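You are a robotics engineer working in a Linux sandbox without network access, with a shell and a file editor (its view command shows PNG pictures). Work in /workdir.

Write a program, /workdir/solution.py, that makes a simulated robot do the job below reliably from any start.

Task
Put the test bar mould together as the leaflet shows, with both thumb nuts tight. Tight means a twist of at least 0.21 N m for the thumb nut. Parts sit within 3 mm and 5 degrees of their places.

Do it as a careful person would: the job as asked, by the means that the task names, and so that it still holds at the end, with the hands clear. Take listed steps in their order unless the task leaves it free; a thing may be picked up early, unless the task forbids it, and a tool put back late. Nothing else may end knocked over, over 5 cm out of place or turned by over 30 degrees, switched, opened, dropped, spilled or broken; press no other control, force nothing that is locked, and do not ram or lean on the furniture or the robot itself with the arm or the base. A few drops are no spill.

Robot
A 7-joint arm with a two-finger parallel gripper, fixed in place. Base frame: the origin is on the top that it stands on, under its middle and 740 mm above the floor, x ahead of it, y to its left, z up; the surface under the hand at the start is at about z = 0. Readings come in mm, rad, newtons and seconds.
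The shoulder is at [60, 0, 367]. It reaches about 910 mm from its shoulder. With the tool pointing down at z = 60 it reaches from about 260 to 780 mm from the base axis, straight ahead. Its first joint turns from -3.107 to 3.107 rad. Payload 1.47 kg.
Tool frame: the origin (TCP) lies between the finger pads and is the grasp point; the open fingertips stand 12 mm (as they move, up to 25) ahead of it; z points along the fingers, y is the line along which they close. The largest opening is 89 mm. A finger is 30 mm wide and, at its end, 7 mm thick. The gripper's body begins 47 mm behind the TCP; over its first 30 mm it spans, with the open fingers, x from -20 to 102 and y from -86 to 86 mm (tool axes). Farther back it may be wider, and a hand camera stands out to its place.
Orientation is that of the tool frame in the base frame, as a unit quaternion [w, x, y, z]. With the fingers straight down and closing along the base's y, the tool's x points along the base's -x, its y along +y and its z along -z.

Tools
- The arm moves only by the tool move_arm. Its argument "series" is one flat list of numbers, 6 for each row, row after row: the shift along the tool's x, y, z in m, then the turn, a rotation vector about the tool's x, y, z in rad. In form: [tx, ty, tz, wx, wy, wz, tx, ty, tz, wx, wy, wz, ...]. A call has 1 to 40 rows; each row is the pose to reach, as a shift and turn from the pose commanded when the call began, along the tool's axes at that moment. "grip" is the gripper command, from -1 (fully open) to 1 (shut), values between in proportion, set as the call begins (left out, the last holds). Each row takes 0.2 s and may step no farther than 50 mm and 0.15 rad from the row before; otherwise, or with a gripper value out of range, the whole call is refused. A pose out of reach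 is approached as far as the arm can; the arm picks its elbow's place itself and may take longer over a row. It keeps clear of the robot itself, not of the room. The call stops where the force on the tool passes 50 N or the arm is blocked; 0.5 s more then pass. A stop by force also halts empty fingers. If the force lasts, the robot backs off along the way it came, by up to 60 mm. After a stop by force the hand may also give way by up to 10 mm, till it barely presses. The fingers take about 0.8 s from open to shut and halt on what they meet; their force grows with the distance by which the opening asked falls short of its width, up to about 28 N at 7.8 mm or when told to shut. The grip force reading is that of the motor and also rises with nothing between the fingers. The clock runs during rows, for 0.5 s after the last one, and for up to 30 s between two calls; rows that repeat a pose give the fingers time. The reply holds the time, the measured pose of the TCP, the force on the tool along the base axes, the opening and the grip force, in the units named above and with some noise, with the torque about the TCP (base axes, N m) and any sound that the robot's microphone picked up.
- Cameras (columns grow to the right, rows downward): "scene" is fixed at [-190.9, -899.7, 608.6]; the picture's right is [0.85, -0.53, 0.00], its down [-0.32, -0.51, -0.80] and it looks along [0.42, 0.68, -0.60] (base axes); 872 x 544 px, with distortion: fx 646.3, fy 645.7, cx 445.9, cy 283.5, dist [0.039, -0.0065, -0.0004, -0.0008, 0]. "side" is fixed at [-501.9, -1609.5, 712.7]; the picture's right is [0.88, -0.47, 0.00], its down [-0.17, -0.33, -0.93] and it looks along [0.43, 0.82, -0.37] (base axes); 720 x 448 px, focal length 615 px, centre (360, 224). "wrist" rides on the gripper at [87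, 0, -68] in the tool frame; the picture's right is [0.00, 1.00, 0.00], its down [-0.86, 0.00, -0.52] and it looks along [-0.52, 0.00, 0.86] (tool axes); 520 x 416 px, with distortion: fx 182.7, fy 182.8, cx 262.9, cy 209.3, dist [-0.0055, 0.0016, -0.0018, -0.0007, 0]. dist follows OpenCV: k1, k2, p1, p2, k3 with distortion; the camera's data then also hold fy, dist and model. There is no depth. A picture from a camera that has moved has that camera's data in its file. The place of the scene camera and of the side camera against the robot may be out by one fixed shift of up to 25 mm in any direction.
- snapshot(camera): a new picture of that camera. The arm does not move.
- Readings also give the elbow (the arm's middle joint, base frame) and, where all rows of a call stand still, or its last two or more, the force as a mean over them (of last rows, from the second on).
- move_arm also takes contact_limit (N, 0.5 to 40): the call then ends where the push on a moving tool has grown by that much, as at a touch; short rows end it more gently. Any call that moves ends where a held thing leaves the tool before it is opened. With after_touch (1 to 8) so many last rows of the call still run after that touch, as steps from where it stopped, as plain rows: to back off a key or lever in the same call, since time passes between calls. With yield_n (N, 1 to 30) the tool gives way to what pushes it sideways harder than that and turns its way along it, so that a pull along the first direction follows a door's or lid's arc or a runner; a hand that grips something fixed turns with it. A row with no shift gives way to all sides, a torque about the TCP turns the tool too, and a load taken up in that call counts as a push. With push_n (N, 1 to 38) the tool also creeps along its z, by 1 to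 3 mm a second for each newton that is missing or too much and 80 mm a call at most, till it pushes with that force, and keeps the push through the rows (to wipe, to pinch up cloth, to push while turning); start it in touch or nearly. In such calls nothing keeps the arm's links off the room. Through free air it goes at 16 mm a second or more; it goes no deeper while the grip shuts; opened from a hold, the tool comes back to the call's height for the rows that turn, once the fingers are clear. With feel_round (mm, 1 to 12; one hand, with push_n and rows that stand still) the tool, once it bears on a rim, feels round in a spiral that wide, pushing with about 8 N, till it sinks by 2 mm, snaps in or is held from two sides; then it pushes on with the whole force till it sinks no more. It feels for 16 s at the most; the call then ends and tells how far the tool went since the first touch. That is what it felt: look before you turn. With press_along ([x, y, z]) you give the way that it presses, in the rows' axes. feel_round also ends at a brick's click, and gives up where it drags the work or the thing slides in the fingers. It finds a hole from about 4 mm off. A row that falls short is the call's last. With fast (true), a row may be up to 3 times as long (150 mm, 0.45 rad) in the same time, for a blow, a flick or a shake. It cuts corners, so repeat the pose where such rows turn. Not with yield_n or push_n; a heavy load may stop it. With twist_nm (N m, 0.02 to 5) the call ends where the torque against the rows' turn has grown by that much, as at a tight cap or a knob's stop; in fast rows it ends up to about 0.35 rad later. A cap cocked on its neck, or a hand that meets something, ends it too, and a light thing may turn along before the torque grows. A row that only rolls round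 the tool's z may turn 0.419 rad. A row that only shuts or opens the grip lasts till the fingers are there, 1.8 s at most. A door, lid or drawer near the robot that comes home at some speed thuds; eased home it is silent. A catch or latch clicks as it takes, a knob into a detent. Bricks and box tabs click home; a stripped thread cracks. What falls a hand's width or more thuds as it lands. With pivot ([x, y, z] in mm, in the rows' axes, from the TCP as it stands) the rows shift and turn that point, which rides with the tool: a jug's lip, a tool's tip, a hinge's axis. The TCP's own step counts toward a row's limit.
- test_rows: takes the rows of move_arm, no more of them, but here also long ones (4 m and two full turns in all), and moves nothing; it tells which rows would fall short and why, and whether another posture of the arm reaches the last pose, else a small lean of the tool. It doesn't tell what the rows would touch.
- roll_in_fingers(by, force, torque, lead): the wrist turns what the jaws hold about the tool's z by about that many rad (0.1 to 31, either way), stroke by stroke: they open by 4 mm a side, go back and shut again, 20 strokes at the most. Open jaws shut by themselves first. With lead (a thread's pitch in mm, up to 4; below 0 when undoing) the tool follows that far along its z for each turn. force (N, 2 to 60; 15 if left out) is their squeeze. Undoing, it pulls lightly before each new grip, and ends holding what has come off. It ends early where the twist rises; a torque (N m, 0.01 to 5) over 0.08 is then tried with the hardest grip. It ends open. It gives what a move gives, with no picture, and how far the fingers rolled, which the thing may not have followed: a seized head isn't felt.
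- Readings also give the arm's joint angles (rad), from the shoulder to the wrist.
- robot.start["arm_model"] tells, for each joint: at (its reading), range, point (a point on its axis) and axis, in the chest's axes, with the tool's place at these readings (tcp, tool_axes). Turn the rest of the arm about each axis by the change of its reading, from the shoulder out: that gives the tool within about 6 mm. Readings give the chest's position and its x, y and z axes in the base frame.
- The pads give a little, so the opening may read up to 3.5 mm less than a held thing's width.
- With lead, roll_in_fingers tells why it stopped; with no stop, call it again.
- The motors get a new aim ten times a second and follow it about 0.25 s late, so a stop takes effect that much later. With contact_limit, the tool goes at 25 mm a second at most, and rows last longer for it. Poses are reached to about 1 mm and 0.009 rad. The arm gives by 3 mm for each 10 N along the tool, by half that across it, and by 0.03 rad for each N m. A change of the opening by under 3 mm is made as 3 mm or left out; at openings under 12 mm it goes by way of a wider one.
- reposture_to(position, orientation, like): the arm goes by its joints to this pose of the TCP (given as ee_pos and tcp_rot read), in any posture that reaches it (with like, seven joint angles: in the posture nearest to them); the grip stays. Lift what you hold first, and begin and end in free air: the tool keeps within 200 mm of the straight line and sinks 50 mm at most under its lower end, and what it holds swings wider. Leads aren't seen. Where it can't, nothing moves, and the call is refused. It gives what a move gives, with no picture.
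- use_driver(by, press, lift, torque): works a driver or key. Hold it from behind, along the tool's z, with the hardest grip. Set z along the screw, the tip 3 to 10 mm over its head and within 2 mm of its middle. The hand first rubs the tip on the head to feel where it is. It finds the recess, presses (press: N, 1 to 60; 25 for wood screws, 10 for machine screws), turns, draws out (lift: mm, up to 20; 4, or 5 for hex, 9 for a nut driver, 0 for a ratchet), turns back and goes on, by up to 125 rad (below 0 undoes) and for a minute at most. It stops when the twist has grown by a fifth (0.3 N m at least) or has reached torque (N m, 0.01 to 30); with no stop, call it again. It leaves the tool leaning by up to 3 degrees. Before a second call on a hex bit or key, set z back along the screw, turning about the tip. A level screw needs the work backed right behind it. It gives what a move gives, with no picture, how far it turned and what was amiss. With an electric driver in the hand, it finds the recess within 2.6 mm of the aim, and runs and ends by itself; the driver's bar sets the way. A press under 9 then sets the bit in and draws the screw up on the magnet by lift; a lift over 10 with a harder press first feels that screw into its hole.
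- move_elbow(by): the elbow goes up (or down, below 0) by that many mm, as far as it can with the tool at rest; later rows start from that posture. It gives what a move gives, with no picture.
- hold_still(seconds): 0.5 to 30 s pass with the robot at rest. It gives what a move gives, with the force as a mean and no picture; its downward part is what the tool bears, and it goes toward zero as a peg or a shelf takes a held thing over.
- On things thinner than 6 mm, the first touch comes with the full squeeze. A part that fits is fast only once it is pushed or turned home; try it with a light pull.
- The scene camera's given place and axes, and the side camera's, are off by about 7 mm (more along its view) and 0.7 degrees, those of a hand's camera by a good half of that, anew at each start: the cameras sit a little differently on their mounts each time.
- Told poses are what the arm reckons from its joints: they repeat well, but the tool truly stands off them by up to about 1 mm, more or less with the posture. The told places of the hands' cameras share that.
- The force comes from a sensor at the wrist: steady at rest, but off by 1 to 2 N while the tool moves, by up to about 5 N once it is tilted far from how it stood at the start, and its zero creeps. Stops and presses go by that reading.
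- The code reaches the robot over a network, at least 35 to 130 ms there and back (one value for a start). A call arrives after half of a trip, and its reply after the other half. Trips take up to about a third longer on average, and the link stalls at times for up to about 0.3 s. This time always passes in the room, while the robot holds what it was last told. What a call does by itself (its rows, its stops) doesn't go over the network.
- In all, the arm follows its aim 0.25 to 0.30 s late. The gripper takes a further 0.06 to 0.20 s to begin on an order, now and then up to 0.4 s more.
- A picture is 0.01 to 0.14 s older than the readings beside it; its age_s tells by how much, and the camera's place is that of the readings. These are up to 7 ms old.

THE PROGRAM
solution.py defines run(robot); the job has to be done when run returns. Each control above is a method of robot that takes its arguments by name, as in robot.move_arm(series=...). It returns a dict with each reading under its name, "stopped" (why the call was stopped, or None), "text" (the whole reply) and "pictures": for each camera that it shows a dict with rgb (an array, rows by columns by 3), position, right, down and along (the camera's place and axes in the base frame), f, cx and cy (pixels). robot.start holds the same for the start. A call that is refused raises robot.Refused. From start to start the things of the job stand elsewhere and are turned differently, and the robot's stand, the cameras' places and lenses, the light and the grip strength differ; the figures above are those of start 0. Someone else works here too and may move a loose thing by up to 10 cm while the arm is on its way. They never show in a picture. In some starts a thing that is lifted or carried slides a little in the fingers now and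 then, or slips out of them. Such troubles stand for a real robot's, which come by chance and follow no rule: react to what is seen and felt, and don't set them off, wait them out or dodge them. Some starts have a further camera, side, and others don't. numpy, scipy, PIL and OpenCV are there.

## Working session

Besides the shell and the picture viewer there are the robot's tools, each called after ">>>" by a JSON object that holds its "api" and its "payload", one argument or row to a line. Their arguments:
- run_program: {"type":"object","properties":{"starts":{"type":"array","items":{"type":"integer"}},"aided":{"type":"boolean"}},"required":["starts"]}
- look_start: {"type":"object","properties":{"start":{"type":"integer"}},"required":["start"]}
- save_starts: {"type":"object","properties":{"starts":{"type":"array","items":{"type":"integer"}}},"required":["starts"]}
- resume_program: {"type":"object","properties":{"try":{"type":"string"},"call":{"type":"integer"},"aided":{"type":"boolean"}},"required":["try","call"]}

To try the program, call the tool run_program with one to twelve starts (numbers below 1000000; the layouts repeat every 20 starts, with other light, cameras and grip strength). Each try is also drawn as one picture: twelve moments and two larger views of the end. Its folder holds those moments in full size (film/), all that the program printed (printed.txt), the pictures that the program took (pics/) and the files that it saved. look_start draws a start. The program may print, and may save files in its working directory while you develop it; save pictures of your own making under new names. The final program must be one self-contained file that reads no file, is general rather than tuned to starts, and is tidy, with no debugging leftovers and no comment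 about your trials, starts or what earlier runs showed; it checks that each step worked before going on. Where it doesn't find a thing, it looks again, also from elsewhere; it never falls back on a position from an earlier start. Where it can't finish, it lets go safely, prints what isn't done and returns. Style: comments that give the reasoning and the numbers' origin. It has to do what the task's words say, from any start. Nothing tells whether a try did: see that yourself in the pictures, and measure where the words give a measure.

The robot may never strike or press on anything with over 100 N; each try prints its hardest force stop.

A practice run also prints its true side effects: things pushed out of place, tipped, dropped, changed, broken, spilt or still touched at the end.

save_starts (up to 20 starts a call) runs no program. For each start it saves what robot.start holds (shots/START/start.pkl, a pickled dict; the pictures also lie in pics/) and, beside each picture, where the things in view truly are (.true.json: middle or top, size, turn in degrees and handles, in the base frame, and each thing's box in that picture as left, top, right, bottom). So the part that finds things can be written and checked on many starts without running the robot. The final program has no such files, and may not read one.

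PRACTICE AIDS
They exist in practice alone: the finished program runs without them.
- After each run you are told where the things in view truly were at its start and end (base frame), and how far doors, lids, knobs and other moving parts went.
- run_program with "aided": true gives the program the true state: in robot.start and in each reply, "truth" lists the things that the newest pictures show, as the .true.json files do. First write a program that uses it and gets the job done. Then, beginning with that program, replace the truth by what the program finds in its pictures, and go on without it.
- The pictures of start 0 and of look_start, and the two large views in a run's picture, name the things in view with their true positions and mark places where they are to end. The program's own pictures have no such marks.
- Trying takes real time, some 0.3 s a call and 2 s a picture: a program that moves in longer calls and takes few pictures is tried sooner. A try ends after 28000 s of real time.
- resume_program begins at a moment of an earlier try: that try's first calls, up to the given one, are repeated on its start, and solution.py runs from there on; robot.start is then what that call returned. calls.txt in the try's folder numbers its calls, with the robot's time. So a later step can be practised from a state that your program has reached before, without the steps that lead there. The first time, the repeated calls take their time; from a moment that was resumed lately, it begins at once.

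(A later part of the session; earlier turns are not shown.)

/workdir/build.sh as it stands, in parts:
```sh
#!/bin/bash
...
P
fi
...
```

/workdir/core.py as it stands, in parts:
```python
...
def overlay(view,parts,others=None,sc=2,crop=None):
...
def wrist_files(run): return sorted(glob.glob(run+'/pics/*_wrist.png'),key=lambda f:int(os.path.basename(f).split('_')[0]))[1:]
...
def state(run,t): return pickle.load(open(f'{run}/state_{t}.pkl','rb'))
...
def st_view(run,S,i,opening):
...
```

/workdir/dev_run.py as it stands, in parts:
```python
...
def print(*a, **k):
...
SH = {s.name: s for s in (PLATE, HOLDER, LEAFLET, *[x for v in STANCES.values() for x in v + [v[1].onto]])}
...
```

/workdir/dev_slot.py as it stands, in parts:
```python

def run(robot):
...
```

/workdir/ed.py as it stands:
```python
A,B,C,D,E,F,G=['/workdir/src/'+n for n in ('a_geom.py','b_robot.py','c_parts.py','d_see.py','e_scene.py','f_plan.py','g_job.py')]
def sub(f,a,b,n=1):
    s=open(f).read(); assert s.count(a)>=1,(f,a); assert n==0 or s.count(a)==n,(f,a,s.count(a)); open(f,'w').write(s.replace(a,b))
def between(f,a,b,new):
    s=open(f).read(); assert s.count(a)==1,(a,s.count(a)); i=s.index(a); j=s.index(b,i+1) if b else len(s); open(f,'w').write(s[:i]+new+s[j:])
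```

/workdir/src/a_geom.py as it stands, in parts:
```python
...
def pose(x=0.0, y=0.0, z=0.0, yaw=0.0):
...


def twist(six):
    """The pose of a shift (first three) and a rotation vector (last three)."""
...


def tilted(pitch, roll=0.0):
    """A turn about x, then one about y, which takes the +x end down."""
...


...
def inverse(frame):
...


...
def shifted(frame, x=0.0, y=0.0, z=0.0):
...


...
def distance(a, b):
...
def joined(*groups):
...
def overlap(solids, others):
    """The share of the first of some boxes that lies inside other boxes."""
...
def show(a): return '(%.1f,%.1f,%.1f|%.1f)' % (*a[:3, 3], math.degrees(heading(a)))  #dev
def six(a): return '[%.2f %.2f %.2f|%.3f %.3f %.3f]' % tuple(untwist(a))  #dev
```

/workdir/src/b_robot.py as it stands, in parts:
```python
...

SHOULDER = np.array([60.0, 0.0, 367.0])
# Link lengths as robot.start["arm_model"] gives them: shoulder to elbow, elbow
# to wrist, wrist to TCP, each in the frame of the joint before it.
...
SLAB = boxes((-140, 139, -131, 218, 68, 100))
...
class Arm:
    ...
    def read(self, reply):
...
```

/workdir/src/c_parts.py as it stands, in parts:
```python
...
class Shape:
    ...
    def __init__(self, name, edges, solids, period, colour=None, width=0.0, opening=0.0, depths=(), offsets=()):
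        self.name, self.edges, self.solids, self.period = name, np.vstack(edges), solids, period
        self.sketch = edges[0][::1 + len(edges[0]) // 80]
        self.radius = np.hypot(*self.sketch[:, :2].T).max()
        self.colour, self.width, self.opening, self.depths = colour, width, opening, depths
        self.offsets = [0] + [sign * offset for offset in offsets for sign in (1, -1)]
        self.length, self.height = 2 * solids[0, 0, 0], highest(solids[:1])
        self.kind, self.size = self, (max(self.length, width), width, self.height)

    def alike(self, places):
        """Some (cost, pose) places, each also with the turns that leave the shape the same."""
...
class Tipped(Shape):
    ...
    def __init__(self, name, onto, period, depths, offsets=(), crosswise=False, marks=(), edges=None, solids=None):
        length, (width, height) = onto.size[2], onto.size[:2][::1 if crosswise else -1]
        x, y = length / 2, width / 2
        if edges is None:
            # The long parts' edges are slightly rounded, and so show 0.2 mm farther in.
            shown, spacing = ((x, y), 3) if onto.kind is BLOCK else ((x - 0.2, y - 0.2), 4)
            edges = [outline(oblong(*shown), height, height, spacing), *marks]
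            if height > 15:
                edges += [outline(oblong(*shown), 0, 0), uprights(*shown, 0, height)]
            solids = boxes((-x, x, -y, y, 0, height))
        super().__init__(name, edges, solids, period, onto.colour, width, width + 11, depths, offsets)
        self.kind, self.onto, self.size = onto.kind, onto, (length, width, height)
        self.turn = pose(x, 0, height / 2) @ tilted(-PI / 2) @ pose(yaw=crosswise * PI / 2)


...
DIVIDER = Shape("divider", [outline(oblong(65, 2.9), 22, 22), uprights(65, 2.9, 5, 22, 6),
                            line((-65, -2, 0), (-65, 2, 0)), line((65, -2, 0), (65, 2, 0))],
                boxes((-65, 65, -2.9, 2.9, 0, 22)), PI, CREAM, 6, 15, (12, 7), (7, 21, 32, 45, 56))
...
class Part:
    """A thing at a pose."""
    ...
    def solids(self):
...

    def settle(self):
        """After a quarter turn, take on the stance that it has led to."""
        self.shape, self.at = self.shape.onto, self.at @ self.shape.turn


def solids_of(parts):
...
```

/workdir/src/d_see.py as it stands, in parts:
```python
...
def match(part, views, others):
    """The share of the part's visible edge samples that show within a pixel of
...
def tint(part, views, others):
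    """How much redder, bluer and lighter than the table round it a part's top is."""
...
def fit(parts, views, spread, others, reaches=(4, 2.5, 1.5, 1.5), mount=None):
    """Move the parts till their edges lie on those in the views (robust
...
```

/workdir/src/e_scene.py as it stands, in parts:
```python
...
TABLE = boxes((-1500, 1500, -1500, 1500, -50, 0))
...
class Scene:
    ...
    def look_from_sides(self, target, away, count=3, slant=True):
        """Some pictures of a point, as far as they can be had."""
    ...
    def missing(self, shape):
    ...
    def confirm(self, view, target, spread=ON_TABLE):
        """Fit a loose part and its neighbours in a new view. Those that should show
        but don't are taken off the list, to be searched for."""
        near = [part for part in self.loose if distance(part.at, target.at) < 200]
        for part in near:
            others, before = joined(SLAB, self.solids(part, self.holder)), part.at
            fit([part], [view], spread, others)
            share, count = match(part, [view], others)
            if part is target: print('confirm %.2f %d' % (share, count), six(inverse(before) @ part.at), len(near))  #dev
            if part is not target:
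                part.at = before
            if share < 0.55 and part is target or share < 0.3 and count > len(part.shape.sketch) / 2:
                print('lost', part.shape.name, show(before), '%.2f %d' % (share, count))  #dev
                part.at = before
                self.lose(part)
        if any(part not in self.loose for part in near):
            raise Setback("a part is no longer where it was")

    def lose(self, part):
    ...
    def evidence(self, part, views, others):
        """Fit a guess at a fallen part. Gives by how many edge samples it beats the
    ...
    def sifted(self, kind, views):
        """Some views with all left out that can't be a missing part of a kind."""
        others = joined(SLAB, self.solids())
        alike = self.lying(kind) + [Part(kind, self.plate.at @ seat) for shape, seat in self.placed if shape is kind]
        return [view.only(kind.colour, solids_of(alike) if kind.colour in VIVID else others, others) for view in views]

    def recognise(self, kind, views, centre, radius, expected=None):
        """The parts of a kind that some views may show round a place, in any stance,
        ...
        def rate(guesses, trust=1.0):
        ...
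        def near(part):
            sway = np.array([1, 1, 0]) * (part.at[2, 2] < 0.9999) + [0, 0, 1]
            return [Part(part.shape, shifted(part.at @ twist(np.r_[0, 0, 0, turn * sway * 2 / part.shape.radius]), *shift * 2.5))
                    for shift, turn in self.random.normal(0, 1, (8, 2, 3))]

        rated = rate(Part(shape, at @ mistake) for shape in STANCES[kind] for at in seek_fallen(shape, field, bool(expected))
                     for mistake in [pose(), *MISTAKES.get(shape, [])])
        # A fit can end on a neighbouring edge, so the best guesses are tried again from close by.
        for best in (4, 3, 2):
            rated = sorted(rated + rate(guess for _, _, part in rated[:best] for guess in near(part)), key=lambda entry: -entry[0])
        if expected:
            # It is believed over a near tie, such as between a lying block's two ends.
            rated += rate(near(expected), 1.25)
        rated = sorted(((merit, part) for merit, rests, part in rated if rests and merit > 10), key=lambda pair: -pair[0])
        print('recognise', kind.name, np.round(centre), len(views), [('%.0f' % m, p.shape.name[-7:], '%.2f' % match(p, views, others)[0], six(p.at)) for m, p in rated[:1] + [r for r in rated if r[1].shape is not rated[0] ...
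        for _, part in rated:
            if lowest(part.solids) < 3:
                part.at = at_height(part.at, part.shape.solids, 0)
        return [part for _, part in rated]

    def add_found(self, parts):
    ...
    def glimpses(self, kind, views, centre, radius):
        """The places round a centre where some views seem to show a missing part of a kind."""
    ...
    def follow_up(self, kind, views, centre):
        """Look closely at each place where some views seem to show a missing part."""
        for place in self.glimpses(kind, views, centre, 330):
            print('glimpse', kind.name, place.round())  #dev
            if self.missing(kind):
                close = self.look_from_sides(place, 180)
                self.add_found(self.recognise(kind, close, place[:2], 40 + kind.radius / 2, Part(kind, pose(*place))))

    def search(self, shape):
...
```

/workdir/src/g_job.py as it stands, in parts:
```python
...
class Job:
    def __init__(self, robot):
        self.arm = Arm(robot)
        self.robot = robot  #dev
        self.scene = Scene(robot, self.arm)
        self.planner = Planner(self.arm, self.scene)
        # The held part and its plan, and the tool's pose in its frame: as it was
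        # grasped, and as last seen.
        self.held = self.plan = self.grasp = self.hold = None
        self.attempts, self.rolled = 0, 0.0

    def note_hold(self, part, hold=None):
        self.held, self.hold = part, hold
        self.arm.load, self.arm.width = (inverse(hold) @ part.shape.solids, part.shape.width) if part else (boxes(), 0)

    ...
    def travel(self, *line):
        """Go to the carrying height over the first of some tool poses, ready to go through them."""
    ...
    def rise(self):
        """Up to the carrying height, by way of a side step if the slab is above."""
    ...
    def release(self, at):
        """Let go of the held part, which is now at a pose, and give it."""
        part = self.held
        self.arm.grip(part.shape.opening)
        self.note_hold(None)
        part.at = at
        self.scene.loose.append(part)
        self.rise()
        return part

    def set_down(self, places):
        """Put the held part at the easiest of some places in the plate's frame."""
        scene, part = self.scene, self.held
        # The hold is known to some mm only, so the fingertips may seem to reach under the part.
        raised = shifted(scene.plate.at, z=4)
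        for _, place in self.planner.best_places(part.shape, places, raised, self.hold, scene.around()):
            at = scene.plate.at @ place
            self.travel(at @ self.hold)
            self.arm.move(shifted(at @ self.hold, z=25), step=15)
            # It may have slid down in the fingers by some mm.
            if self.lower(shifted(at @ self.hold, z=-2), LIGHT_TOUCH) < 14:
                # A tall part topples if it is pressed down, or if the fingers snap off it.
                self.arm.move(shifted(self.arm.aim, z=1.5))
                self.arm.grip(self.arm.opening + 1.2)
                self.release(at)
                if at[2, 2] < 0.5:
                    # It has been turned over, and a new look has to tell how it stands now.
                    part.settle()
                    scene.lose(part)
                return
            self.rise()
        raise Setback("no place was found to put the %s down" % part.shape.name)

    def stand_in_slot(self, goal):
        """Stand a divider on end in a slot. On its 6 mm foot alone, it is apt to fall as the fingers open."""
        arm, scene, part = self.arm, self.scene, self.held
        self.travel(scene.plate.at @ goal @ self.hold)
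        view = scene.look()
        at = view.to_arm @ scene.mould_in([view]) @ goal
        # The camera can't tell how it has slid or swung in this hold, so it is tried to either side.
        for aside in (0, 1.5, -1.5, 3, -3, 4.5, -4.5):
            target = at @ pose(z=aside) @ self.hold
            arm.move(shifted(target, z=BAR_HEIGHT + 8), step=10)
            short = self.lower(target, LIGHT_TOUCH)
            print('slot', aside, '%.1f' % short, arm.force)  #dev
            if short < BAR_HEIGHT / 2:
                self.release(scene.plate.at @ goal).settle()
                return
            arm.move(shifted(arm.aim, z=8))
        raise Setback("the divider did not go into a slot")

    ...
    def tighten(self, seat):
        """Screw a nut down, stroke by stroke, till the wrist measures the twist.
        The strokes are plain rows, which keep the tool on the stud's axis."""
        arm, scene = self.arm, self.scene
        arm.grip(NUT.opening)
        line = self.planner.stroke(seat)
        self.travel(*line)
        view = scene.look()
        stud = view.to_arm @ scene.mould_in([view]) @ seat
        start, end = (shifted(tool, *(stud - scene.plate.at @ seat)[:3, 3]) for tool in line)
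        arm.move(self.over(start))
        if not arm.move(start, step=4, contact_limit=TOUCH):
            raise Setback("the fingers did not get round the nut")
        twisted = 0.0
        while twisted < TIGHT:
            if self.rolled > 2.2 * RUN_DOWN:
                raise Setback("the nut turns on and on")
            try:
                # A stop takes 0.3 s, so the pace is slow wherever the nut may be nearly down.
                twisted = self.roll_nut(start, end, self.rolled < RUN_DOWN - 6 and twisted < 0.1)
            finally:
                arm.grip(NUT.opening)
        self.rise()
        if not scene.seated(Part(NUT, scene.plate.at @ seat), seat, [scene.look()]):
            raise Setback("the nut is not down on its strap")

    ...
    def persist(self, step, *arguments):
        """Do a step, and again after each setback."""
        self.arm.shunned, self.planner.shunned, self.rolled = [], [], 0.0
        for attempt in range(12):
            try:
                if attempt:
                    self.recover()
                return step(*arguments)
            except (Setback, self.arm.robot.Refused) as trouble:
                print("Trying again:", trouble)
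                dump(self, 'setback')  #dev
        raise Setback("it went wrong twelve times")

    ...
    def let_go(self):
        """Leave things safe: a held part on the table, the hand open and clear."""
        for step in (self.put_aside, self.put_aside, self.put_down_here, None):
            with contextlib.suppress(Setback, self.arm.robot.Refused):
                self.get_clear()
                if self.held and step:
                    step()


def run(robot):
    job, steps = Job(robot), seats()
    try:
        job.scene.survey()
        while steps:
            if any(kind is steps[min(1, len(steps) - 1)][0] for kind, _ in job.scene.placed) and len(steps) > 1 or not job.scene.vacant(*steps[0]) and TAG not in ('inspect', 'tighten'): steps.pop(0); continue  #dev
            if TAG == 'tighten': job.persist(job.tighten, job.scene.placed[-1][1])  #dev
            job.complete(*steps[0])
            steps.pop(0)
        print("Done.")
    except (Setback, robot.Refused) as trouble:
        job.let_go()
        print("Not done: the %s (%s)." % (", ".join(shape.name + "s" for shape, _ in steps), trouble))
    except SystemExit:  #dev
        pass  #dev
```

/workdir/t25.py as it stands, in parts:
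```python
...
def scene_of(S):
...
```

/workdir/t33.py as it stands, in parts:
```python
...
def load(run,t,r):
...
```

```bash
cd /workdir && sed -n 1,168p src/d_see.py; sed -n 213,290p src/d_see.py
```

```text
# -------------------------------------------------------------------- seeing

# Contrast is taken relative to the lightness, so that an edge counts the same in
# light and shade; this offset keeps the grain of dark areas down.
DARK = 20.0
CUBE_CORNERS = list(itertools.product((-1, 1), repeat=3))
CUBE_EDGES = np.vstack([np.roll(np.linspace((-1, y, z), (1, y, z), 120), k, 1) for y, z in oblong(1, 1) for k in range(3)])


class View:
    """A picture with its camera. `solids` are the boxes that block its sight."""

    def __init__(self, picture):
        self.rgb = np.asarray(picture["rgb"])
        left, _, right = np.linalg.svd(np.array([picture[k] for k in ("right", "down", "along")], float).T)
        self.told = np.eye(4)
        self.told[:3, :3], self.told[:3, 3] = left @ right, picture["position"]
        self.eye, self.tool, self.to_arm = self.told, None, None
        self.focal = np.array([picture["f"], picture.get("fy", picture["f"])], float)
        self.centre = np.array([picture["cx"], picture["cy"]], float)
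        self.lens = np.array(picture.get("dist", [0] * 5), float)
        # Channels: lightness, redness, blueness. Colour has half the grain of
        # lightness, and under glare it alone tells steel from the table.
        red, green, blue = cv2.split(cv2.GaussianBlur(self.rgb.astype(np.float32), (0, 0), 0.6))
        self.image = np.dstack([(red + green + blue) / 3, 2.2 * (red - green), 2.2 * (blue - green)])
        dx, dy = (cv2.Sobel(self.image, -1, *order, scale=1 / 8) / (self.image[..., :1] + DARK)
                  for order in ((1, 0), (0, 1)))
        self.tensor = np.dstack([(dx * dx).sum(2), (dx * dy).sum(2), (dy * dy).sum(2)])
        # The pixels that show the scene, and those of them that no known edge runs through.
        self.clear, self.fresh = np.ones((2, *self.rgb.shape[:2]), np.uint8)

    def mask_hand(self, tool, opening):
        self.tool = tool
        self.clear[:] = 1
        self.mask(tool @ joined(BODY, finger_boxes(opening)))

    def mask(self, solids):
        """Leave out the pixels that boxes near the camera cover."""
        height, width = self.clear.shape
        grid = np.stack(np.meshgrid(np.arange(1, width, 3), np.arange(1, height, 3)), -1)
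        sights = np.c_[((grid - self.centre) / self.focal).reshape(-1, 2), np.ones(grid[..., 0].size)]
        covered = hidden(self.eye[:3, 3], carry(self.eye, sights * 250), solids)
        clear = cv2.resize((~covered).reshape(grid.shape[:2]).astype(np.uint8), (width, height),
                           interpolation=cv2.INTER_NEAREST)
        self.clear &= cv2.erode(clear, np.ones((3, 3), np.uint8))

    def silhouette(self, solids, margin):
        """The pixels that some boxes cover, and those within a margin of them."""
        covered = np.zeros_like(self.clear)
        for corners in (self.pixels(carry(box, CUBE_CORNERS)) for box in solids):
            if corners.min() > -1e4:
                cv2.fillConvexPoly(covered, cv2.convexHull(corners.round().astype(np.int32)), 1)
        return cv2.dilate(covered, np.ones((2 * margin + 1,) * 2))

    def only(self, colour, known, solids):
        """This view for finding something new of a colour, among some solids: without the edges
        that have nothing like it beside them, or that lie within 2 px of those of known boxes."""
        view, points = copy.copy(self), np.array([carry(box, CUBE_EDGES) for box in known]).reshape(-1, 3)
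        pixels = self.pixels(points).round().astype(int)
        shown = ((pixels >= 0) & (pixels < self.clear.shape[::-1])).all(1)
        shown[shown] = ~hidden(self.eye[:3, 3], points[shown], solids)
        view.fresh = self.fresh.copy()
        view.fresh[pixels[shown, 1], pixels[shown, 0]] = 0
        view.fresh = cv2.erode(view.fresh, cv2.getStructuringElement(cv2.MORPH_CROSS, (3, 3)), iterations=2)
        logs = np.log(cv2.GaussianBlur(self.rgb.astype(np.float32), (0, 0), 1) + 4)
        tints, (low, high) = logs[..., ::2] - logs[..., 1:2], np.transpose(colour[:2])
        tints -= np.median(tints[self.clear > 0], 0)
        # Single pixels stray 0.1 farther than the medians that the ranges are for.
        like = ((tints > low - 0.1) & (tints < high + 0.1)).all(2).astype(np.uint8)
        if colour in VIVID:
            (hue, spread, least), (red, blue) = VIVID[colour], tints.transpose(2, 0, 1)
            like = ((np.abs(np.arctan2(blue, red) - hue) < spread) & (np.hypot(red, blue) > least)).astype(np.uint8)
            view.patches = like & self.clear & ~self.silhouette(known, 3)
        view.tensor = self.tensor * cv2.dilate(like, np.ones((7, 7)))[..., None]
        return view

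    def pixels(self, points):
        """Where points show; far outside the picture if they are behind the lens."""
        local = carry(inverse(self.eye), points)
        flat = np.clip(local[..., :2] / np.maximum(local[..., 2:], 1e-3), -2.5, 2.5)
        x, y = flat[..., 0], flat[..., 1]
        k1, k2, p1, p2, k3 = self.lens
        r = np.minimum(x * x + y * y, 4)
        gain = 1 + r * (k1 + r * (k2 + r * k3))
        bent = np.stack([x * gain + 2 * p1 * x * y + p2 * (r + 2 * x * x),
                         y * gain + 2 * p2 * x * y + p1 * (r + 2 * y * y)], -1)
        return np.where(local[..., 2:] > 5, bent * self.focal + self.centre, -1e4)

    def sample(self, image, pixels):
        pixels = pixels.astype(np.float32)
        return cv2.remap(image, pixels[..., 0], pixels[..., 1], cv2.INTER_LINEAR)

    def edge_maps(self, grid, others):
        """For a level grid of points: which of them the view sees, and how clearly
        (0 to 1) an edge runs through each in each of the 12 directions."""
        pixels = self.pixels(grid)
        seen = self.sample(self.clear & self.fresh, pixels) > 0
        xx, xy, yy = self.sample(self.tensor, pixels).transpose(2, 0, 1)
        per_y, per_x = np.gradient(pixels.astype(np.float32), axis=(0, 1))
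        # Towards the horizon, many points crowd into one pixel and tell nothing.
        seen &= np.abs(per_x[..., 0] * per_y[..., 1] - per_x[..., 1] * per_y[..., 0]) > 0.1
        seen[seen] = ~hidden(self.eye[:3, 3], grid[seen], others)
        maps = []
        for direction in np.arange(12) * PI / 12:
            u, v = (math.cos(direction) * per_x + math.sin(direction) * per_y).transpose(2, 0, 1)
            along = np.abs(u * u * xx + 2 * u * v * xy + v * v * yy) / (u * u + v * v + 1e-9)
            strength = np.maximum(0, np.sqrt(np.abs(xx + yy - along)) - 1.5 * np.sqrt(along) - 0.008)
            maps.append(cv2.dilate(strength / (strength + 0.03), np.ones((2, 2))))
        return seen, np.array(maps, np.float32) * seen

    def edges(self, part, reach, others):
        """Look for the part's visible edges within `reach` pixels. Gives their
        places on the part, the pixels and normals found, and a weight for each
        (0 where no edge shows)."""
        rows = part.shape.edges
        points = carry(part.at, rows[:, :3])
        at = self.pixels(points)
        along = self.pixels(carry(part.at, rows[:, :3] + 0.5 * rows[:, 3:6])) - at
        size = np.linalg.norm(along, axis=1, keepdims=True) + 1e-9
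        normal = np.c_[-along[:, 1], along[:, 0]] / size
        steps = np.arange(-reach - 0.75, reach + 0.8, 0.25)
        window = at[:, None] + normal[:, None] * steps[:, None]
        # A side face seen as a sliver blurs its two edges into one: skip those.
        sliver = ((self.pixels(carry(part.at, rows[:, :3] - rows[:, 6:] * [0, 0, 1])) - at) * normal).sum(1)
        seen = (self.sample(self.clear, window).all(1) & (size[:, 0] > 0.05) & ~((sliver > 0.4) & (sliver < 2.5))
                & ~hidden(self.eye[:3, 3], points, joined(part.solids, others)))
        if not seen.any():
            return rows[:0, :3], at[:0], normal[:0], np.zeros(0)
        at, normal, window, sliver = at[seen], normal[seen], window[seen], sliver[seen]
        slope, contrast = self.slopes(window, (along / size)[seen])
        # Where a side face shows, its lower edge follows the upper one: the pair
        # tells the two apart.
        lower = self.slopes(window + (normal * sliver[:, None])[:, None], (along / size)[seen])[1]
        merit = contrast / (contrast + 0.06) + 0.7 * (sliver[:, None] > 0.4) * lower / (lower + 0.06)
        steps = steps[2:-2]
        peak = (slope[:, 1:-1] >= slope[:, :-2]) & (slope[:, 1:-1] > slope[:, 2:])
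        merit = (merit * np.minimum(1, contrast / 0.05) * np.exp(-(steps / reach) ** 2 / 2))[:, 1:-1] * peak
        index, best = np.arange(len(at)), merit.argmax(1)
        before, top, after = (slope[index, best + k] for k in range(3))
        offset = steps[best + 1] + 0.25 * np.clip((before - after) / (2 * (before - 2 * top + after) - 1e-9), -1, 1)
        # Grain gives contrasts up to about 0.03; real edges mostly exceed 0.08.
        weight = np.clip((contrast[index, best + 1] - 0.03) / 0.05, 0, 1) * peak[index, best]
        return rows[seen, :3], at + normal * offset[:, None], normal, weight

    def slopes(self, window, along):
        """The change of colour over one pixel along rows of quarter-pixel steps,
        plain and relative to the lightness."""
        profile = sum(self.sample(self.image, window + k * along[:, None]) for k in (-1, 0, 1)) / 3
        slope = np.linalg.norm(profile[:, 4:] - profile[:, :-4], axis=2)
        return slope, slope / (profile[:, 2:-2, 0] + DARK)


def match(part, views, others):
    """The share of the part's visible edge samples that show within a pixel of
    where they should, and how many are visible."""
    hits = count = 0
    for view in views:
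        places, found, normal, weight = view.edges(part, 1.5, others)
        if len(places):
            due = view.pixels(carry(part.at, places))
            hit, fresh = np.abs(((due - found) * normal).sum(1)) < 1, view.sample(view.fresh, due[None])[0] > 0
            hits, count = hits + (weight * hit)[fresh].sum(), count + fresh.sum()
    return hits / max(count, 1), count


def spill(part, views):
    """Of the pixels on and round a part that have its vivid colour, the share that it

def fit(parts, views, spread, others, reaches=(4, 2.5, 1.5, 1.5), mount=None):
    """Move the parts till their edges lie on those in the views (robust
    Gauss-Newton). `spread` is how far each may be off in its own six axes.
    With `mount`, the camera's seat on the hand is solved for as well and
    returned, and each view may be off as much as the arm's readings are."""
    spreads = [spread] * len(parts)
    if mount is not None:
        spreads += [(0.8, 0.8, 0.8, 0.006, 0.006, 0.006)] + [(0.4, 0.4, 0.4, 0.001, 0.001, 0.001)] * len(views)
    stiffness = np.maximum(np.concatenate(spreads), 1e-5) ** -2.0
    state = np.zeros((len(spreads), 6))
    origins = [part.at for part in parts]

    def apply():
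        for part, origin, six in zip(parts, origins, state):
            part.at = origin @ twist(six)
        for view, six in zip(views, state[len(parts) + 1:]):
            view.eye = view.told @ mount @ twist(state[len(parts)] + six)

    apply()
    for reach in reaches:
        found = [(i, j, view.edges(part, reach, joined(others, solids_of(p for p in parts if p is not part))))
                 for i, part in enumerate(parts) for j, view in enumerate(views)]
        for _ in range(3):
            normal_matrix, gradient = np.diag(stiffness), stiffness * state.ravel()
            for i, j, (places, pixels, normal, weight) in found:
                view, to_eye = views[j], inverse(views[j].eye) @ parts[i].at
                local = carry(to_eye, places)
                miss = ((view.pixels(carry(parts[i].at, places)) - pixels) * normal).sum(1)
                pull = np.c_[normal, -(normal * local[:, :2]).sum(1) / local[:, 2]] * view.focal[0] / local[:, 2:]
                slopes = np.zeros((len(miss), len(state), 6))
                slopes[:, i] = np.c_[pull @ to_eye[:3, :3], np.cross(places, pull @ to_eye[:3, :3])]
                if mount is not None:
                    slopes[:, len(parts)] = slopes[:, len(parts) + 1 + j] = -np.c_[pull, np.cross(local, pull)]
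                slopes = slopes.reshape(len(miss), state.size)
                # Samples on one edge err together, so each counts as good to 0.6 px only.
                weight = weight / (1 + (miss / (0.3 * reach)) ** 2) / 0.6 ** 2
                normal_matrix = normal_matrix + slopes.T @ (slopes * weight[:, None])
                gradient = gradient + slopes.T @ (weight * miss)
            state -= np.linalg.solve(normal_matrix, gradient).reshape(-1, 6)
            apply()
    return None if mount is None else mount @ twist(state[len(parts)])


def refit(part, views, spread, others, starts, good):
    """Fit a part from the first of some poses and, unless a `good` share of its
    edges then match, from the others too. Gives the share at the best pose."""
    tried = []
    for part.at in starts:
        fit([part], views, spread, others)
        share, count = match(part, views, others)
        # The first pose is the likeliest; another has to beat it by more than the
        # half-dozen samples that may match by chance.
        tried.append((share - (0.02 + 6 / (count + 1)) * bool(tried), share, part.at))
        if tried[0][1] > good:
            break
    _, share, part.at = max(tried, key=lambda entry: entry[0])
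    return share


class EdgeField:
    """How clearly some views show an edge, in each direction, at the points of a
    grid: a square round a place and a margin round that, at some heights."""

    def __init__(self, views, centre, radius, margin, heights, others, cell):
        self.centre, self.heights, self.cell = centre, heights, cell
        self.size, self.margin = 2 * round(radius / cell) + 1, math.ceil(margin / cell) + 1
        ticks = (np.arange(self.size + 2 * self.margin) - self.size // 2 - self.margin) * cell
        self.maps = np.zeros((13, len(heights), len(ticks), len(ticks)), np.float32)
        for level, z in enumerate(heights):
            grid = np.stack(np.meshgrid(centre[0] + ticks, centre[1] + ticks, z), -1)[:, :, 0]
            seen = strength = 0
            for view in views:
                sees, shows = view.edge_maps(grid, others)
                seen, strength = seen + sees, strength + shows
            # What no view sees counts as a faint edge.
            self.maps[:12, level] = (strength + 0.05) / (seen + 0.2)
        # The 13th map is for steep edges.
```

```bash
cd /workdir && cat t26.py | head -40; ls runs/043_start38/pics | head -50 | tr '\n' ' '
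```

```text
from t33 import *
def debug(sc,kind,V,c,radius=115,top=6,extra=[]):
    others=joined(SLAB,sc.solids()); out=[]; V=sc.sifted(kind,V)
    field=EdgeField(V,np.array(c[:2],float),radius,kind.radius+25,np.arange(0,100,3.),others,3)
    for shape,at in [(s,at) for s in STANCES[kind] for at in seek_fallen(s,field,True)]+extra:
            p=Part(shape,at); e=sc.evidence(p,V,others)[0]; sh,n=match(p,V,others); solid=joined(TABLE,FOOT,others)
            out.append((n*(sh-.55)+1000*any(at is a for _,a in extra),'%s %s -> %s e%.0f sh%.2f n%d gap%.1f low%.1f ov%.2f'%(shape.name[:14],at[:3,3].round(),six(p.at),e,sh,n,clearance(p.solids,solid),lowest(p.solids),overlap(p.solids,solid)),tint(p,V,others),p))
    out.sort(key=lambda o:-o[0])
    for o in out[:top]: print(o[1],o[2])
    return [o[3] for o in out]
if __name__=='__main__':
    sc,kind,c,V=load('032_start16',98.7,'recognise end bar [261. 162.]')
    debug(sc,kind,V,c,extra=[(BAR,twist([264.38,158.73,15.46,-0.557,0.052,0.169]))])
    # the divider that stood on end
    run='runs/032_start9'; S=state(run,771.2); sc=scene_of(S); i=pic_index(run,946.5)
    V=[st_view(run,S,k,33) for k in range(i-4,i-1)]; E=SH['divider on end']
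    R=debug(sc,DIVIDER,V,(350,-350),extra=[(E,pose(350,-350,0,y)) for y in (0,PI/2)],top=5)
    cv2.imwrite('v/a.png',sheet(V,R[:1],sc,(350,-350,65),110,2))
665_wrist.json 665_wrist.png 669_wrist.json 669_wrist.png 672_wrist.json 672_wrist.png 685_wrist.json 685_wrist.png 688_wrist.json 688_wrist.png 704_wrist.json 704_wrist.png 721_wrist.json 721_wrist.png 725_wrist.json 725_wrist.png 746_wrist.json 746_wrist.png 749_wrist.json 749_wrist.png 752_wrist.json 752_wrist.png 760_wrist.json 760_wrist.png 763_wrist.json 763_wrist.png 777_wrist.json 777_wrist.png 780_wrist.json 780_wrist.png 782_wrist.json 782_wrist.png 788_wrist.json 788_wrist.png 791_wrist.json 791_wrist.png 803_wrist.json 803_wrist.png 813_wrist.json 813_wrist.png 822_wrist.json 822_wrist.png 826_wrist.json 826_wrist.png 833_wrist.json 833_wrist.png 836_wrist.json 836_wrist.png 839_wrist.json 839_wrist.png 
```

```bash
cd /workdir && cat > t53.py <<'E'
from t26 import *
run='runs/043_start38'; S=state(run,1269.0); sc=scene_of(S); k,n,c,r,e,T=pickle.load(open(run+'/rec_1269.0.pkl','rb'))
F=wrist_files(run); idx=lambda nm:[i for i,f in enumerate(F) if os.path.basename(f).startswith(nm)][0]
print([os.path.basename(f)[:4] for f in F[:24]])
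S0=state(run,1244.0); last=Part(SH[S0['lost'][-1][0]],S0['lost'][-1][1]); print(last.shape.name,show(last.at))
V=[st_view(run,S,idx(n),17) for n in ('813','822','826','833','721','725')]
others=joined(SLAB,sc.solids())
for v in V: print(match(last,[v],others),v.eye[:3,3].round())
W=sc.sifted(DIVIDER,V[1:4]); p=Part(last.shape,last.at); print(sc.evidence(p,W,others),match(p,W,others),tint(p,W,others),show(p.at),overlap(p.solids,joined(TABLE,others)))
ims=[overlay(v,[last],others,1) for v in V[:4]]
cv2.imwrite('v/a.png',np.vstack([np.hstack(ims[:2]),np.hstack(ims[2:])]))
E
python3 t53.py
```

```text
['669_', '672_', '685_', '688_', '704_', '721_', '725_', '746_', '749_', '752_', '760_', '763_', '777_', '780_', '782_', '788_', '791_', '803_', '813_', '822_', '826_', '833_', '836_', '839_']
divider on end (239.3,-302.9,18.0|89.9)
(np.float64(0.6390947818756103), np.int64(20)) [ 241. -330.  301.]
(np.float64(0.1752806822458903), np.int64(60)) [ 237. -457.  215.]
(np.float64(0.36829390525817873), np.int64(80)) [ 242. -194.  255.]
(np.float64(0.7089713455794694), np.int64(77)) [  85. -299.  216.]
(np.float64(0.410488224029541), np.int64(30)) [ 294. -330.  301.]
(np.float64(0.14136160337007964), np.int64(104)) [ 295. -330.  201.]
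(-inf, False) (np.float64(0.6503964501458246), np.int64(148)) [-0.006  0.002 -0.007] (239.0,-303.4,18.5|81.6) 0.04
```

View /workdir/v/a.png

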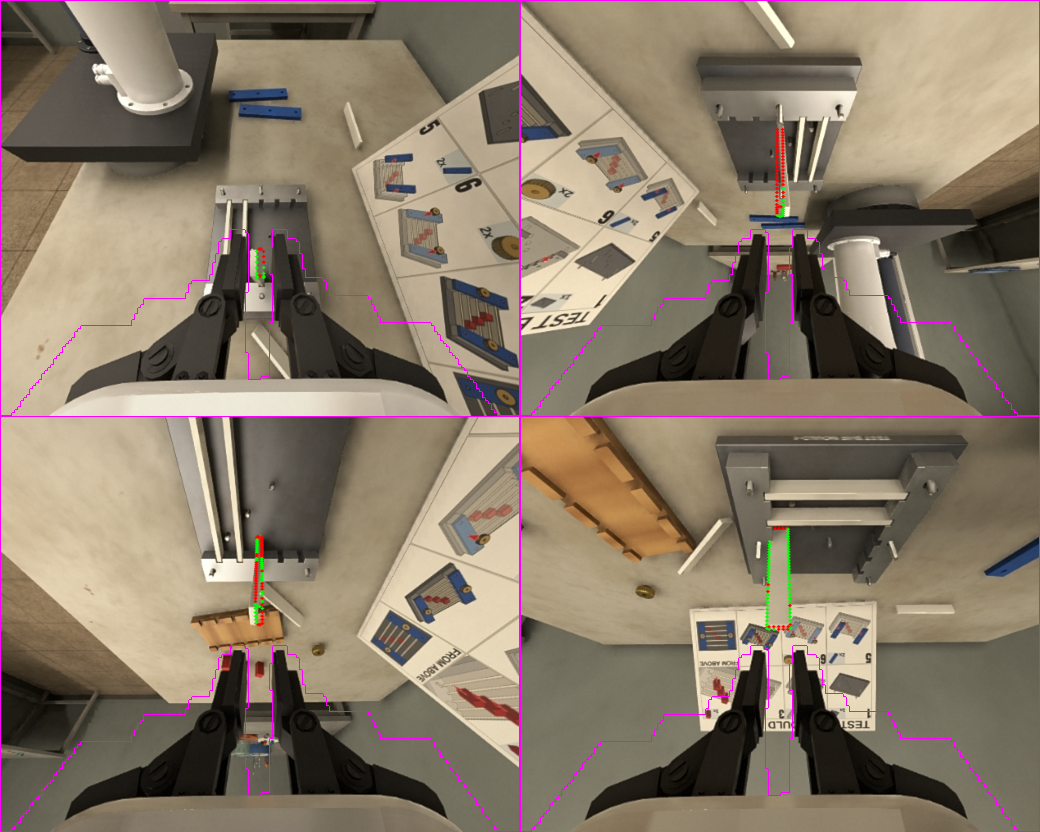

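```bash
cd /workdir && grep -h "^confirm" runs/03[1-8]*/log.txt | awk '{n=int($3/10)*10; c[n]++; if($2<0.55) b[n]++} END{for(k in c) print k, c[k], b[k]+0}' | sort -n; cat > p7.py <<'E'
from ed import *
sub(E,'''        near = [part for part in self.loose if distance(part.at, target.at) < 200]
''','''        near = [part for part in self.loose if distance(part.at, target.at) < 200]
        if target.shape.is_tall:
            spread = np.add(spread, (0, 0, 0, 0.03, 0, 0))
''')
sub(E,'''            if part is not target:
                part.at = before
            if share < 0.55 and part is target or share < 0.3 and count > len(part.shape.sketch) / 2:
''','''            # From above, the fingers hide all but the top of a tall part.
            if part is not target or share < 0.55 and part.shape.is_tall and count < 30:
                part.at, share = before, share if count > len(part.shape.sketch) / 2 and part is not target else 1
            if share < (0.55 if part is target else 0.3):
''')
E
sed -n '/def confirm/,/def lose/p' src/e_scene.py >/dev/null
```

```text
0 1 1
10 7 1
20 6 1
30 30 1
40 84 5
50 124 0
60 152 5
70 308 2
80 2 0
90 2 0
100 1 0
110 1 0
120 22 0
130 58 3
140 38 0
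150 38 0
```

```bash
cd /workdir && cat > p7.py <<'E'
from ed import *
between(E,'''            fit([part], [view], spread, others)
            share, count = match(part, [view], others)
            if part is target: print('confirm''','''        if any(part not in self.loose for part in near):''','''            # A part on end leans as far as its slot lets it, and from above too little of it shows to tell.
            on_end = part.shape.height > 100
            fit([part], [view], np.add(spread, (0, 0, 0, 0.03 * on_end, 0, 0)), others)
            share, count = match(part, [view], others)
            if part is target: print('confirm %.2f %d' % (share, count), six(inverse(before) @ part.at), len(near))  #dev
            least_share, least_count = (0.55, 30 * on_end) if part is target else (0.3, len(part.shape.sketch) / 2)
            if part is not target or share < least_share:
                part.at = before
            if share < least_share and count >= least_count:
                print('lost', part.shape.name, show(before), '%.2f %d' % (share, count))  #dev
                self.lose(part)
''')
sub(E,'''            sway = np.array([1, 1, 0]) * (part.at[2, 2] < 0.9999) + [0, 0, 1]
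            return [Part(part.shape, shifted(part.at @ twist(np.r_[0, 0, 0, turn * sway * 2 / part.shape.radius]), *shift * 2.5))
                    for shift, turn in self.random.normal(0, 1, (8, 2, 3))]
''','''            shape = part.shape
            lean = (part.at[2, 2] < 0.9999 or shape.height > 100) / max(shape.radius, shape.height / 2)
            sway = 2 * np.array([lean, lean, 1 / shape.radius])
            return [Part(shape, shifted(part.at @ twist(np.r_[0, 0, 0, turn * sway]), *shift * 2.5))
                    for shift, turn in self.random.normal(0, 1, (8, 2, 3))]
''')
sub(E,'''        """Look closely at each place where some views seem to show a missing part."""
        for place in self.glimpses(kind, views, centre, 330):
            print('glimpse', kind.name, place.round())  #dev
            if self.missing(kind):
                close = self.look_from_sides(place, 180)
                self.add_found(self.recognise(kind, close, place[:2], 40 + kind.radius / 2, Part(kind, pose(*place))))
''','''        """Look closely at each place within reach where some views seem to show a missing part."""
        for place in self.glimpses(kind, views, centre, 330) if views else ():
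            print('glimpse', kind.name, place.round())  #dev
            if self.missing(kind) and np.linalg.norm(place - SHOULDER) < REACH:
                close = self.look_from_sides(place, 180)
                self.add_found(self.recognise(kind, close, place[:2], 55 + kind.radius / 2, Part(kind, pose(*place))))
''')
sub(E,'''        others = joined(SLAB, self.solids())
        views = self.sifted(kind, views)
''','''        if not views:
            return []
        others = joined(SLAB, self.solids())
        views = self.sifted(kind, views)
''')
sub(B,'''SHOULDER = np.array([60.0, 0.0, 367.0])
''','''SHOULDER, REACH = np.array([60.0, 0.0, 367.0]), 910.0
''')
E
python3 p7.py && cat >> t53.py <<'E'
with contextlib.redirect_stdout(sys.stdout): R=sc.recognise(DIVIDER,V[1:4],c,r,last)
E
python3 t53.py | tail -1
```

```text
recognise divider [ 239. -303.] 3 []
```

```bash
cd /workdir && cat >> t53.py <<'E'
for lean in (0.02,-0.02,0.03,-0.03):
    p=Part(last.shape,last.at@tilted(0,lean)); print(lean,sc.evidence(p,W,others),match(p,W,others),tint(p,W,others),six(inverse(last.at)@p.at),overlap(p.solids,joined(TABLE,others)))
    if lean==0.02: q=p
ims=[overlay(v,[q],others,3,(200,80,330,240)) for v in V[:4]]
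cv2.imwrite('v/a.png',np.hstack(ims))
E
python3 t53.py | tail -4
```

```text
0.02 (np.float64(-23.701845092773443), np.True_) (np.float64(0.5242528315190669), np.int64(143)) [-0.009  0.002  0.02 ] [-0.07 -1.50 -0.06|0.005 -0.002 0.008] 0.04
-0.02 (np.float64(21.857955322265624), np.True_) (np.float64(0.8301150982196515), np.int64(156)) [-0.041  0.061  0.432] [-0.32 -1.44 0.71|-0.054 0.001 -0.058] 0.04
0.03 (np.float64(-23.5009555053711), np.True_) (np.float64(0.5256576538085938), np.int64(143)) [-0.008  0.001  0.036] [-0.06 -1.78 -0.21|0.003 -0.002 0.030] 0.04
-0.03 (np.float64(21.78979431152343), np.True_) (np.float64(0.8296781686636118), np.int64(156)) [-0.041  0.062  0.432] [-0.32 -1.44 0.71|-0.054 0.001 -0.058] 0.04
```

View /workdir/v/a.png

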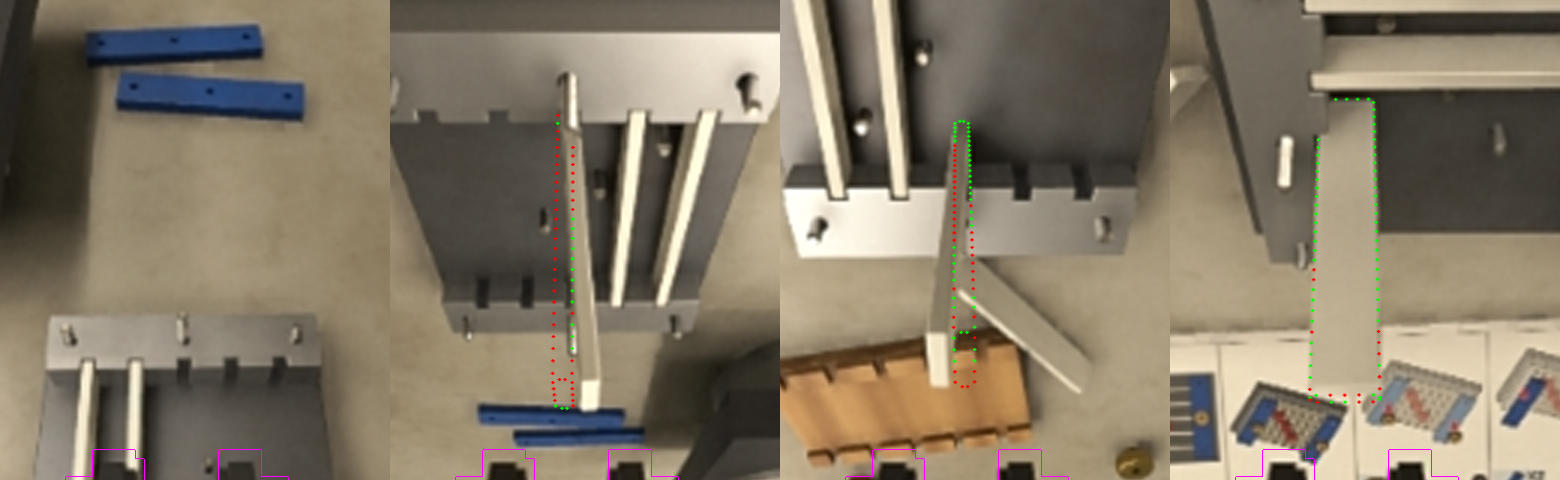

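```bash
cd /workdir && cat > p8.py <<'E'
from ed import *
between(E,'''            # A part on end leans as far as its slot lets it, and from above''','''            if part is not target or share < least_share:''','''            fit([part], [view], spread, others)
            share, count = match(part, [view], others)
            if part is target: print('confirm %.2f %d' % (share, count), six(inverse(before) @ part.at), len(near))  #dev
            # From above, too little shows of a part on end to tell.
            least_share, least_count = (0.55, 30 * part.shape.on_end) if part is target else (0.3, len(part.shape.sketch) / 2)
''')
sub(E,'''            shape = part.shape
            lean = (part.at[2, 2] < 0.9999 or shape.height > 100) / max(shape.radius, shape.height / 2)
            sway = 2 * np.array([lean, lean, 1 / shape.radius])
            return [Part(shape, shifted(part.at @ twist(np.r_[0, 0, 0, turn * sway]), *shift * 2.5))
''','''            sway = np.array([1, 1, 0]) * (part.at[2, 2] < 0.9999) + [0, 0, 1]
            return [Part(part.shape, shifted(part.at @ twist(np.r_[0, 0, 0, turn * sway * 2 / part.shape.radius]), *shift * 2.5))
''')
sub(E,'''            # It is believed over a near tie, such as between a lying block's two ends.
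            rated += rate(near(expected), 1.25)
''','''            # It is believed over a near tie, such as between a lying block's two ends. On end
            # in a slot, a divider leans by up to 0.055 rad.
            leaning = [Part(expected.shape, expected.at @ tilted(0, lean)) for lean in (-0.05, -0.02, 0.02, 0.05)]
            rated += rate(near(expected) + leaning * expected.shape.on_end, 1.25)
''')
sub(C,'''        self.kind, self.size = self, (max(self.length, width), width, self.height)
''','''        self.kind, self.size = self, (max(self.length, width), width, self.height)
        self.on_end = self.height > 3 * self.length
''')
sub(C,'''        super().__init__(name, edges, solids, period, onto.colour, width, width + 11, depths, offsets)
''','''        # The fingers open wider round a tall part, which may lean.
        super().__init__(name, edges, solids, period, onto.colour, width, max(width + 11, height / 5), depths, offsets)
''')
sub(C,'''
    def settle(self):
        """After a quarter turn, take on the stance that it has led to."""
        self.shape, self.at = self.shape.onto, self.at @ self.shape.turn
''','')
sub(G,'''                self.release(at)
                if at[2, 2] < 0.5:
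                    # It has been turned over, and a new look has to tell how it stands now.
                    part.settle()
                    scene.lose(part)
                return
''','''                self.release(at)
                return
''')
sub(G,'''                self.release(scene.plate.at @ goal).settle()
''','''                self.release(scene.plate.at @ goal)
''')
sub(G,'''        arm, scene, part = self.arm, self.scene, self.held
        self.travel(scene.plate.at @ goal @ self.hold)''','''        arm, scene = self.arm, self.scene
        self.travel(scene.plate.at @ goal @ self.hold)''')
sub(G,'''        self.scene.loose.append(part)
        self.rise()
        return part
''','''        self.scene.loose.append(part)
        if isinstance(part.shape, Tipped) and at[2, 2] < 0.5:
            # It has been turned over, and a new look has to tell how it stands now.
            part.shape, part.at = part.shape.onto, at @ part.shape.turn
            self.scene.lose(part)
        self.rise()
        return part
''')
E
python3 p8.py; python3 t53.py | grep recognise; python3 - <<'E'
exec(open('/workdir/core.py').read())
print([(s.name,s.on_end,s.opening) for s in SH.values() if s.on_end])
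E
./build.sh -r 038_start38 992.4 dev_slot.py
```

```text
[('end bar on end', np.True_, 45), ('divider on end', np.True_, np.float64(26.0)), ('clamp strap on end', np.True_, 45)]
2293 solution.pyTraceback (most recent call last):
  File "/workdir/t53.py", line 12, in <module>
    with contextlib.redirect_stdout(sys.stdout): R=sc.recognise(DIVIDER,V[1:4],c,r,last)
                                                   ~~~~~~~~~~~~^^^^^^^^^^^^^^^^^^^^^^^^^
  File "/workdir/src/e_scene.py", line 303, in recognise
    rated += rate(near(expected) + leaning * expected.shape.on_end, 1.25)
                                   ~~~~~~~~^~~~~~~~~~~~~~~~~~~~~~~
TypeError: can't multiply sequence by non-int of type 'numpy.bool'
runs/038_start38 ['601 992.4 s move_arm']
```

>>> {"api": "resume_program", "payload": {
  "try": "038_start38",
  "call": 601,
  "aided": true
}}

```text
start 38: the program crashed; ended at 1014 s after 19 calls; force stops 0; side effects: none; picture: runs/044_start38/film.png
truly, at the start (base frame, mm): slotted end bar middle [235.0, -92.0, 11.0], turned -96.0 degrees; clamp strap middle [264.0, 77.0, 5.0], turned -95.0 degrees; slotted end bar middle [285.0, 9.0, 11.0], turned -94.0 degrees; clamp strap middle [234.0, 144.0, 5.0], turned -86.0 degrees; divider strip middle [136.0, -499.0, 23.0], turned -79.0 degrees; divider strip middle [168.0, -493.0, 23.0], turned -79.0 degrees; divider strip middle [199.0, -486.0, 23.0], turned -79.0 degrees; divider strip middle [230.0, -480.0, 23.0], turned -79.0 degrees; divider strip middle [262.0, -473.0, 23.0], turned -79.0 degrees; stop block middle [153.0, -601.0, 19.0], turned -89.0 degrees; stop block middle [236.0, -637.0, 19.0], turned -117.0 degrees; stop block middle [193.0, -630.0, 19.0],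 turned -112.0 degrees; thumb nut middle [179.0, -687.0, 9.0], turned -80.0 degrees; thumb nut middle [377.0, -561.0, 9.0], turned -86.0 degrees; divider holder middle [199.0, -486.0, 10.0], turned -79.0 degrees; mould base plate middle [240.0, -250.0, 33.0], turned -90.0 degrees
truly, at the end (base frame, mm): slotted end bar middle [241.0, -173.0, 29.0], turned 90.0 degrees; clamp strap middle [264.0, 77.0, 5.0], turned -95.0 degrees; slotted end bar middle [241.0, -328.0, 29.0], turned -90.0 degrees; clamp strap middle [234.0, 144.0, 5.0], turned -86.0 degrees; divider strip middle [215.0, -250.0, 29.0], turned -90.0 degrees; divider strip middle [168.0, -493.0, 23.0], turned -79.0 degrees; divider strip middle [500.0, -29.0, 3.0], turned 133.0 degrees; divider strip middle [277.0, -414.0, 10.0], turned -47.0 degrees; divider strip middle [189.0, -251.0, 29.0], turned 90.0 degrees; stop block middle [153.0, -601.0, 19.0], turned -89.0 degrees; stop block middle [236.0, -637.0, 19.0], turned -117.0 degrees; stop block middle [193.0, -630.0, 19.0], turned -112.0 degrees; thumb nut middle [179.0, -687.0, 9.0], turned -80.0 degrees; thumb nut middle [377.0, -561.0, 9.0], turned -86.0 degrees; leaflet middle [535.0, -298.0, 133.0], turned -86.0 degrees; mould base plate middle [240.0, -250.0, 33.0], turned -90.0 degrees
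Traceback (most recent call last):
  File "solution.py", line 2284, in run
    job.persist(job.fetch, DIVIDER, DIVIDER.alike([(0, seat)]))
    ~~~~~~~~~~~^^^^^^^^^^^^^^^^^^^^^^^^^^^^^^^^^^^^^^^^^^^^^^^^
  File "solution.py", line 2172, in persist
    return step(*arguments)
  File "solution.py", line 1969, in fetch
    scene.search(shape)
    ~~~~~~~~~~~~^^^^^^^
  File "solution.py", line 1499, in search
    found = self.recognise(kind, views, centre, 115, last)
  File "solution.py", line 2269, in recognise
    R = _recognise(self, kind, views, centre, radius, expected); job = JOB[0]; dump(job, 'rec')
  File "solution.py", line 1465, in recognise
    rated += rate(near(expected) + leaning * expected.shape.on_end, 1.25)
                                   ~~~~~~~~^~~~~~~~~~~~~~~~~~~~~~~
TypeError: can't multiply sequence by non-int of type 'numpy.bool'
```

```bash
cd /workdir && python3 - <<'E'
from ed import *
sub(C,"self.on_end = self.height > 3 * self.length","self.on_end = bool(self.height > 3 * self.length)")
sub(G,'''        self.attempts, self.rolled = 0, 0.0

''','''        self.attempts, self.rolled = 0, 0.0
        # What is worth another try; a picture that shows nothing of use can also upset the numerics.
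        self.troubles = (Setback, robot.Refused, ValueError, IndexError, cv2.error)

''')
sub(G,'''            except (Setback, self.arm.robot.Refused) as trouble:
                print("Trying again:", trouble)
''','''            except self.troubles as trouble:
                print("Trying again:", trouble)
                if not isinstance(trouble, self.troubles[:2]): import traceback; print('! unsound', traceback.format_exc()[-600:])  #dev
''')
sub(G,"with contextlib.suppress(Setback, self.arm.robot.Refused):","with contextlib.suppress(*self.troubles):")
sub(G,"    except (Setback, robot.Refused) as trouble:\n        job.let_go()","    except job.troubles as trouble:\n        if not isinstance(trouble, job.troubles[:2]): import traceback; print('! unsound', traceback.format_exc()[-600:])  #dev\n        job.let_go()")
E
python3 t53.py | grep recognise; ./build.sh -r 038_start38 992.4 dev_slot.py
```

```text
recognise divider [ 239. -303.] 3 [('27', ' on end', '0.83', '[240.72 -303.21 18.71|-0.043 -0.041 1.510]')]
2297 solution.pyruns/038_start38 ['601 992.4 s move_arm']
```

>>> {"api": "resume_program", "payload": {
  "try": "038_start38",
  "call": 601,
  "aided": true
}}

```text
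start 38: the program ran to its end; ended at 1925 s after 520 calls; force stops 0; side effects: none; picture: runs/045_start38/film.png
truly, at the start (base frame, mm): slotted end bar middle [235.0, -92.0, 11.0], turned -96.0 degrees; clamp strap middle [264.0, 77.0, 5.0], turned -95.0 degrees; slotted end bar middle [285.0, 9.0, 11.0], turned -94.0 degrees; clamp strap middle [234.0, 144.0, 5.0], turned -86.0 degrees; divider strip middle [136.0, -499.0, 23.0], turned -79.0 degrees; divider strip middle [168.0, -493.0, 23.0], turned -79.0 degrees; divider strip middle [199.0, -486.0, 23.0], turned -79.0 degrees; divider strip middle [230.0, -480.0, 23.0], turned -79.0 degrees; divider strip middle [262.0, -473.0, 23.0], turned -79.0 degrees; stop block middle [153.0, -601.0, 19.0], turned -89.0 degrees; stop block middle [236.0, -637.0, 19.0], turned -117.0 degrees; stop block middle [193.0, -630.0, 19.0], turned -112.0 degrees; thumb nut middle [179.0, -687.0, 9.0], turned -80.0 degrees; thumb nut middle [377.0, -561.0, 9.0], turned -86.0 degrees; divider holder middle [199.0, -486.0, 10.0], turned -79.0 degrees; mould base plate middle [240.0, -250.0, 33.0], turned -90.0 degrees
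truly, at the end (base frame, mm): slotted end bar middle [241.0, -173.0, 29.0], turned 90.0 degrees; clamp strap middle [264.0, 77.0, 5.0], turned -95.0 degrees; slotted end bar middle [240.0, -327.0, 29.0], turned -90.0 degrees; clamp strap middle [234.0, 144.0, 5.0], turned -86.0 degrees; divider strip middle [215.0, -250.0, 29.0], turned -90.0 degrees; divider strip middle [314.0, -38.0, 11.0], turned 41.0 degrees; divider strip middle [450.0, 26.0, 11.0], turned 90.0 degrees; divider strip middle [277.0, -414.0, 10.0], turned -47.0 degrees; divider strip middle [189.0, -251.0, 29.0], turned 90.0 degrees; stop block middle [153.0, -601.0, 19.0], turned -89.0 degrees; stop block middle [236.0, -637.0, 19.0], turned -117.0 degrees; stop block middle [193.0, -630.0, 19.0], turned -112.0 degrees; thumb nut middle [179.0, -687.0, 9.0], turned -80.0 degrees; thumb nut middle [377.0, -561.0, 9.0], turned -86.0 degrees; mould base plate middle [240.0, -250.0, 33.0], turned -90.0 degrees; leaflet middle [535.0, -298.0, 133.0], turned -86.0 degrees
```

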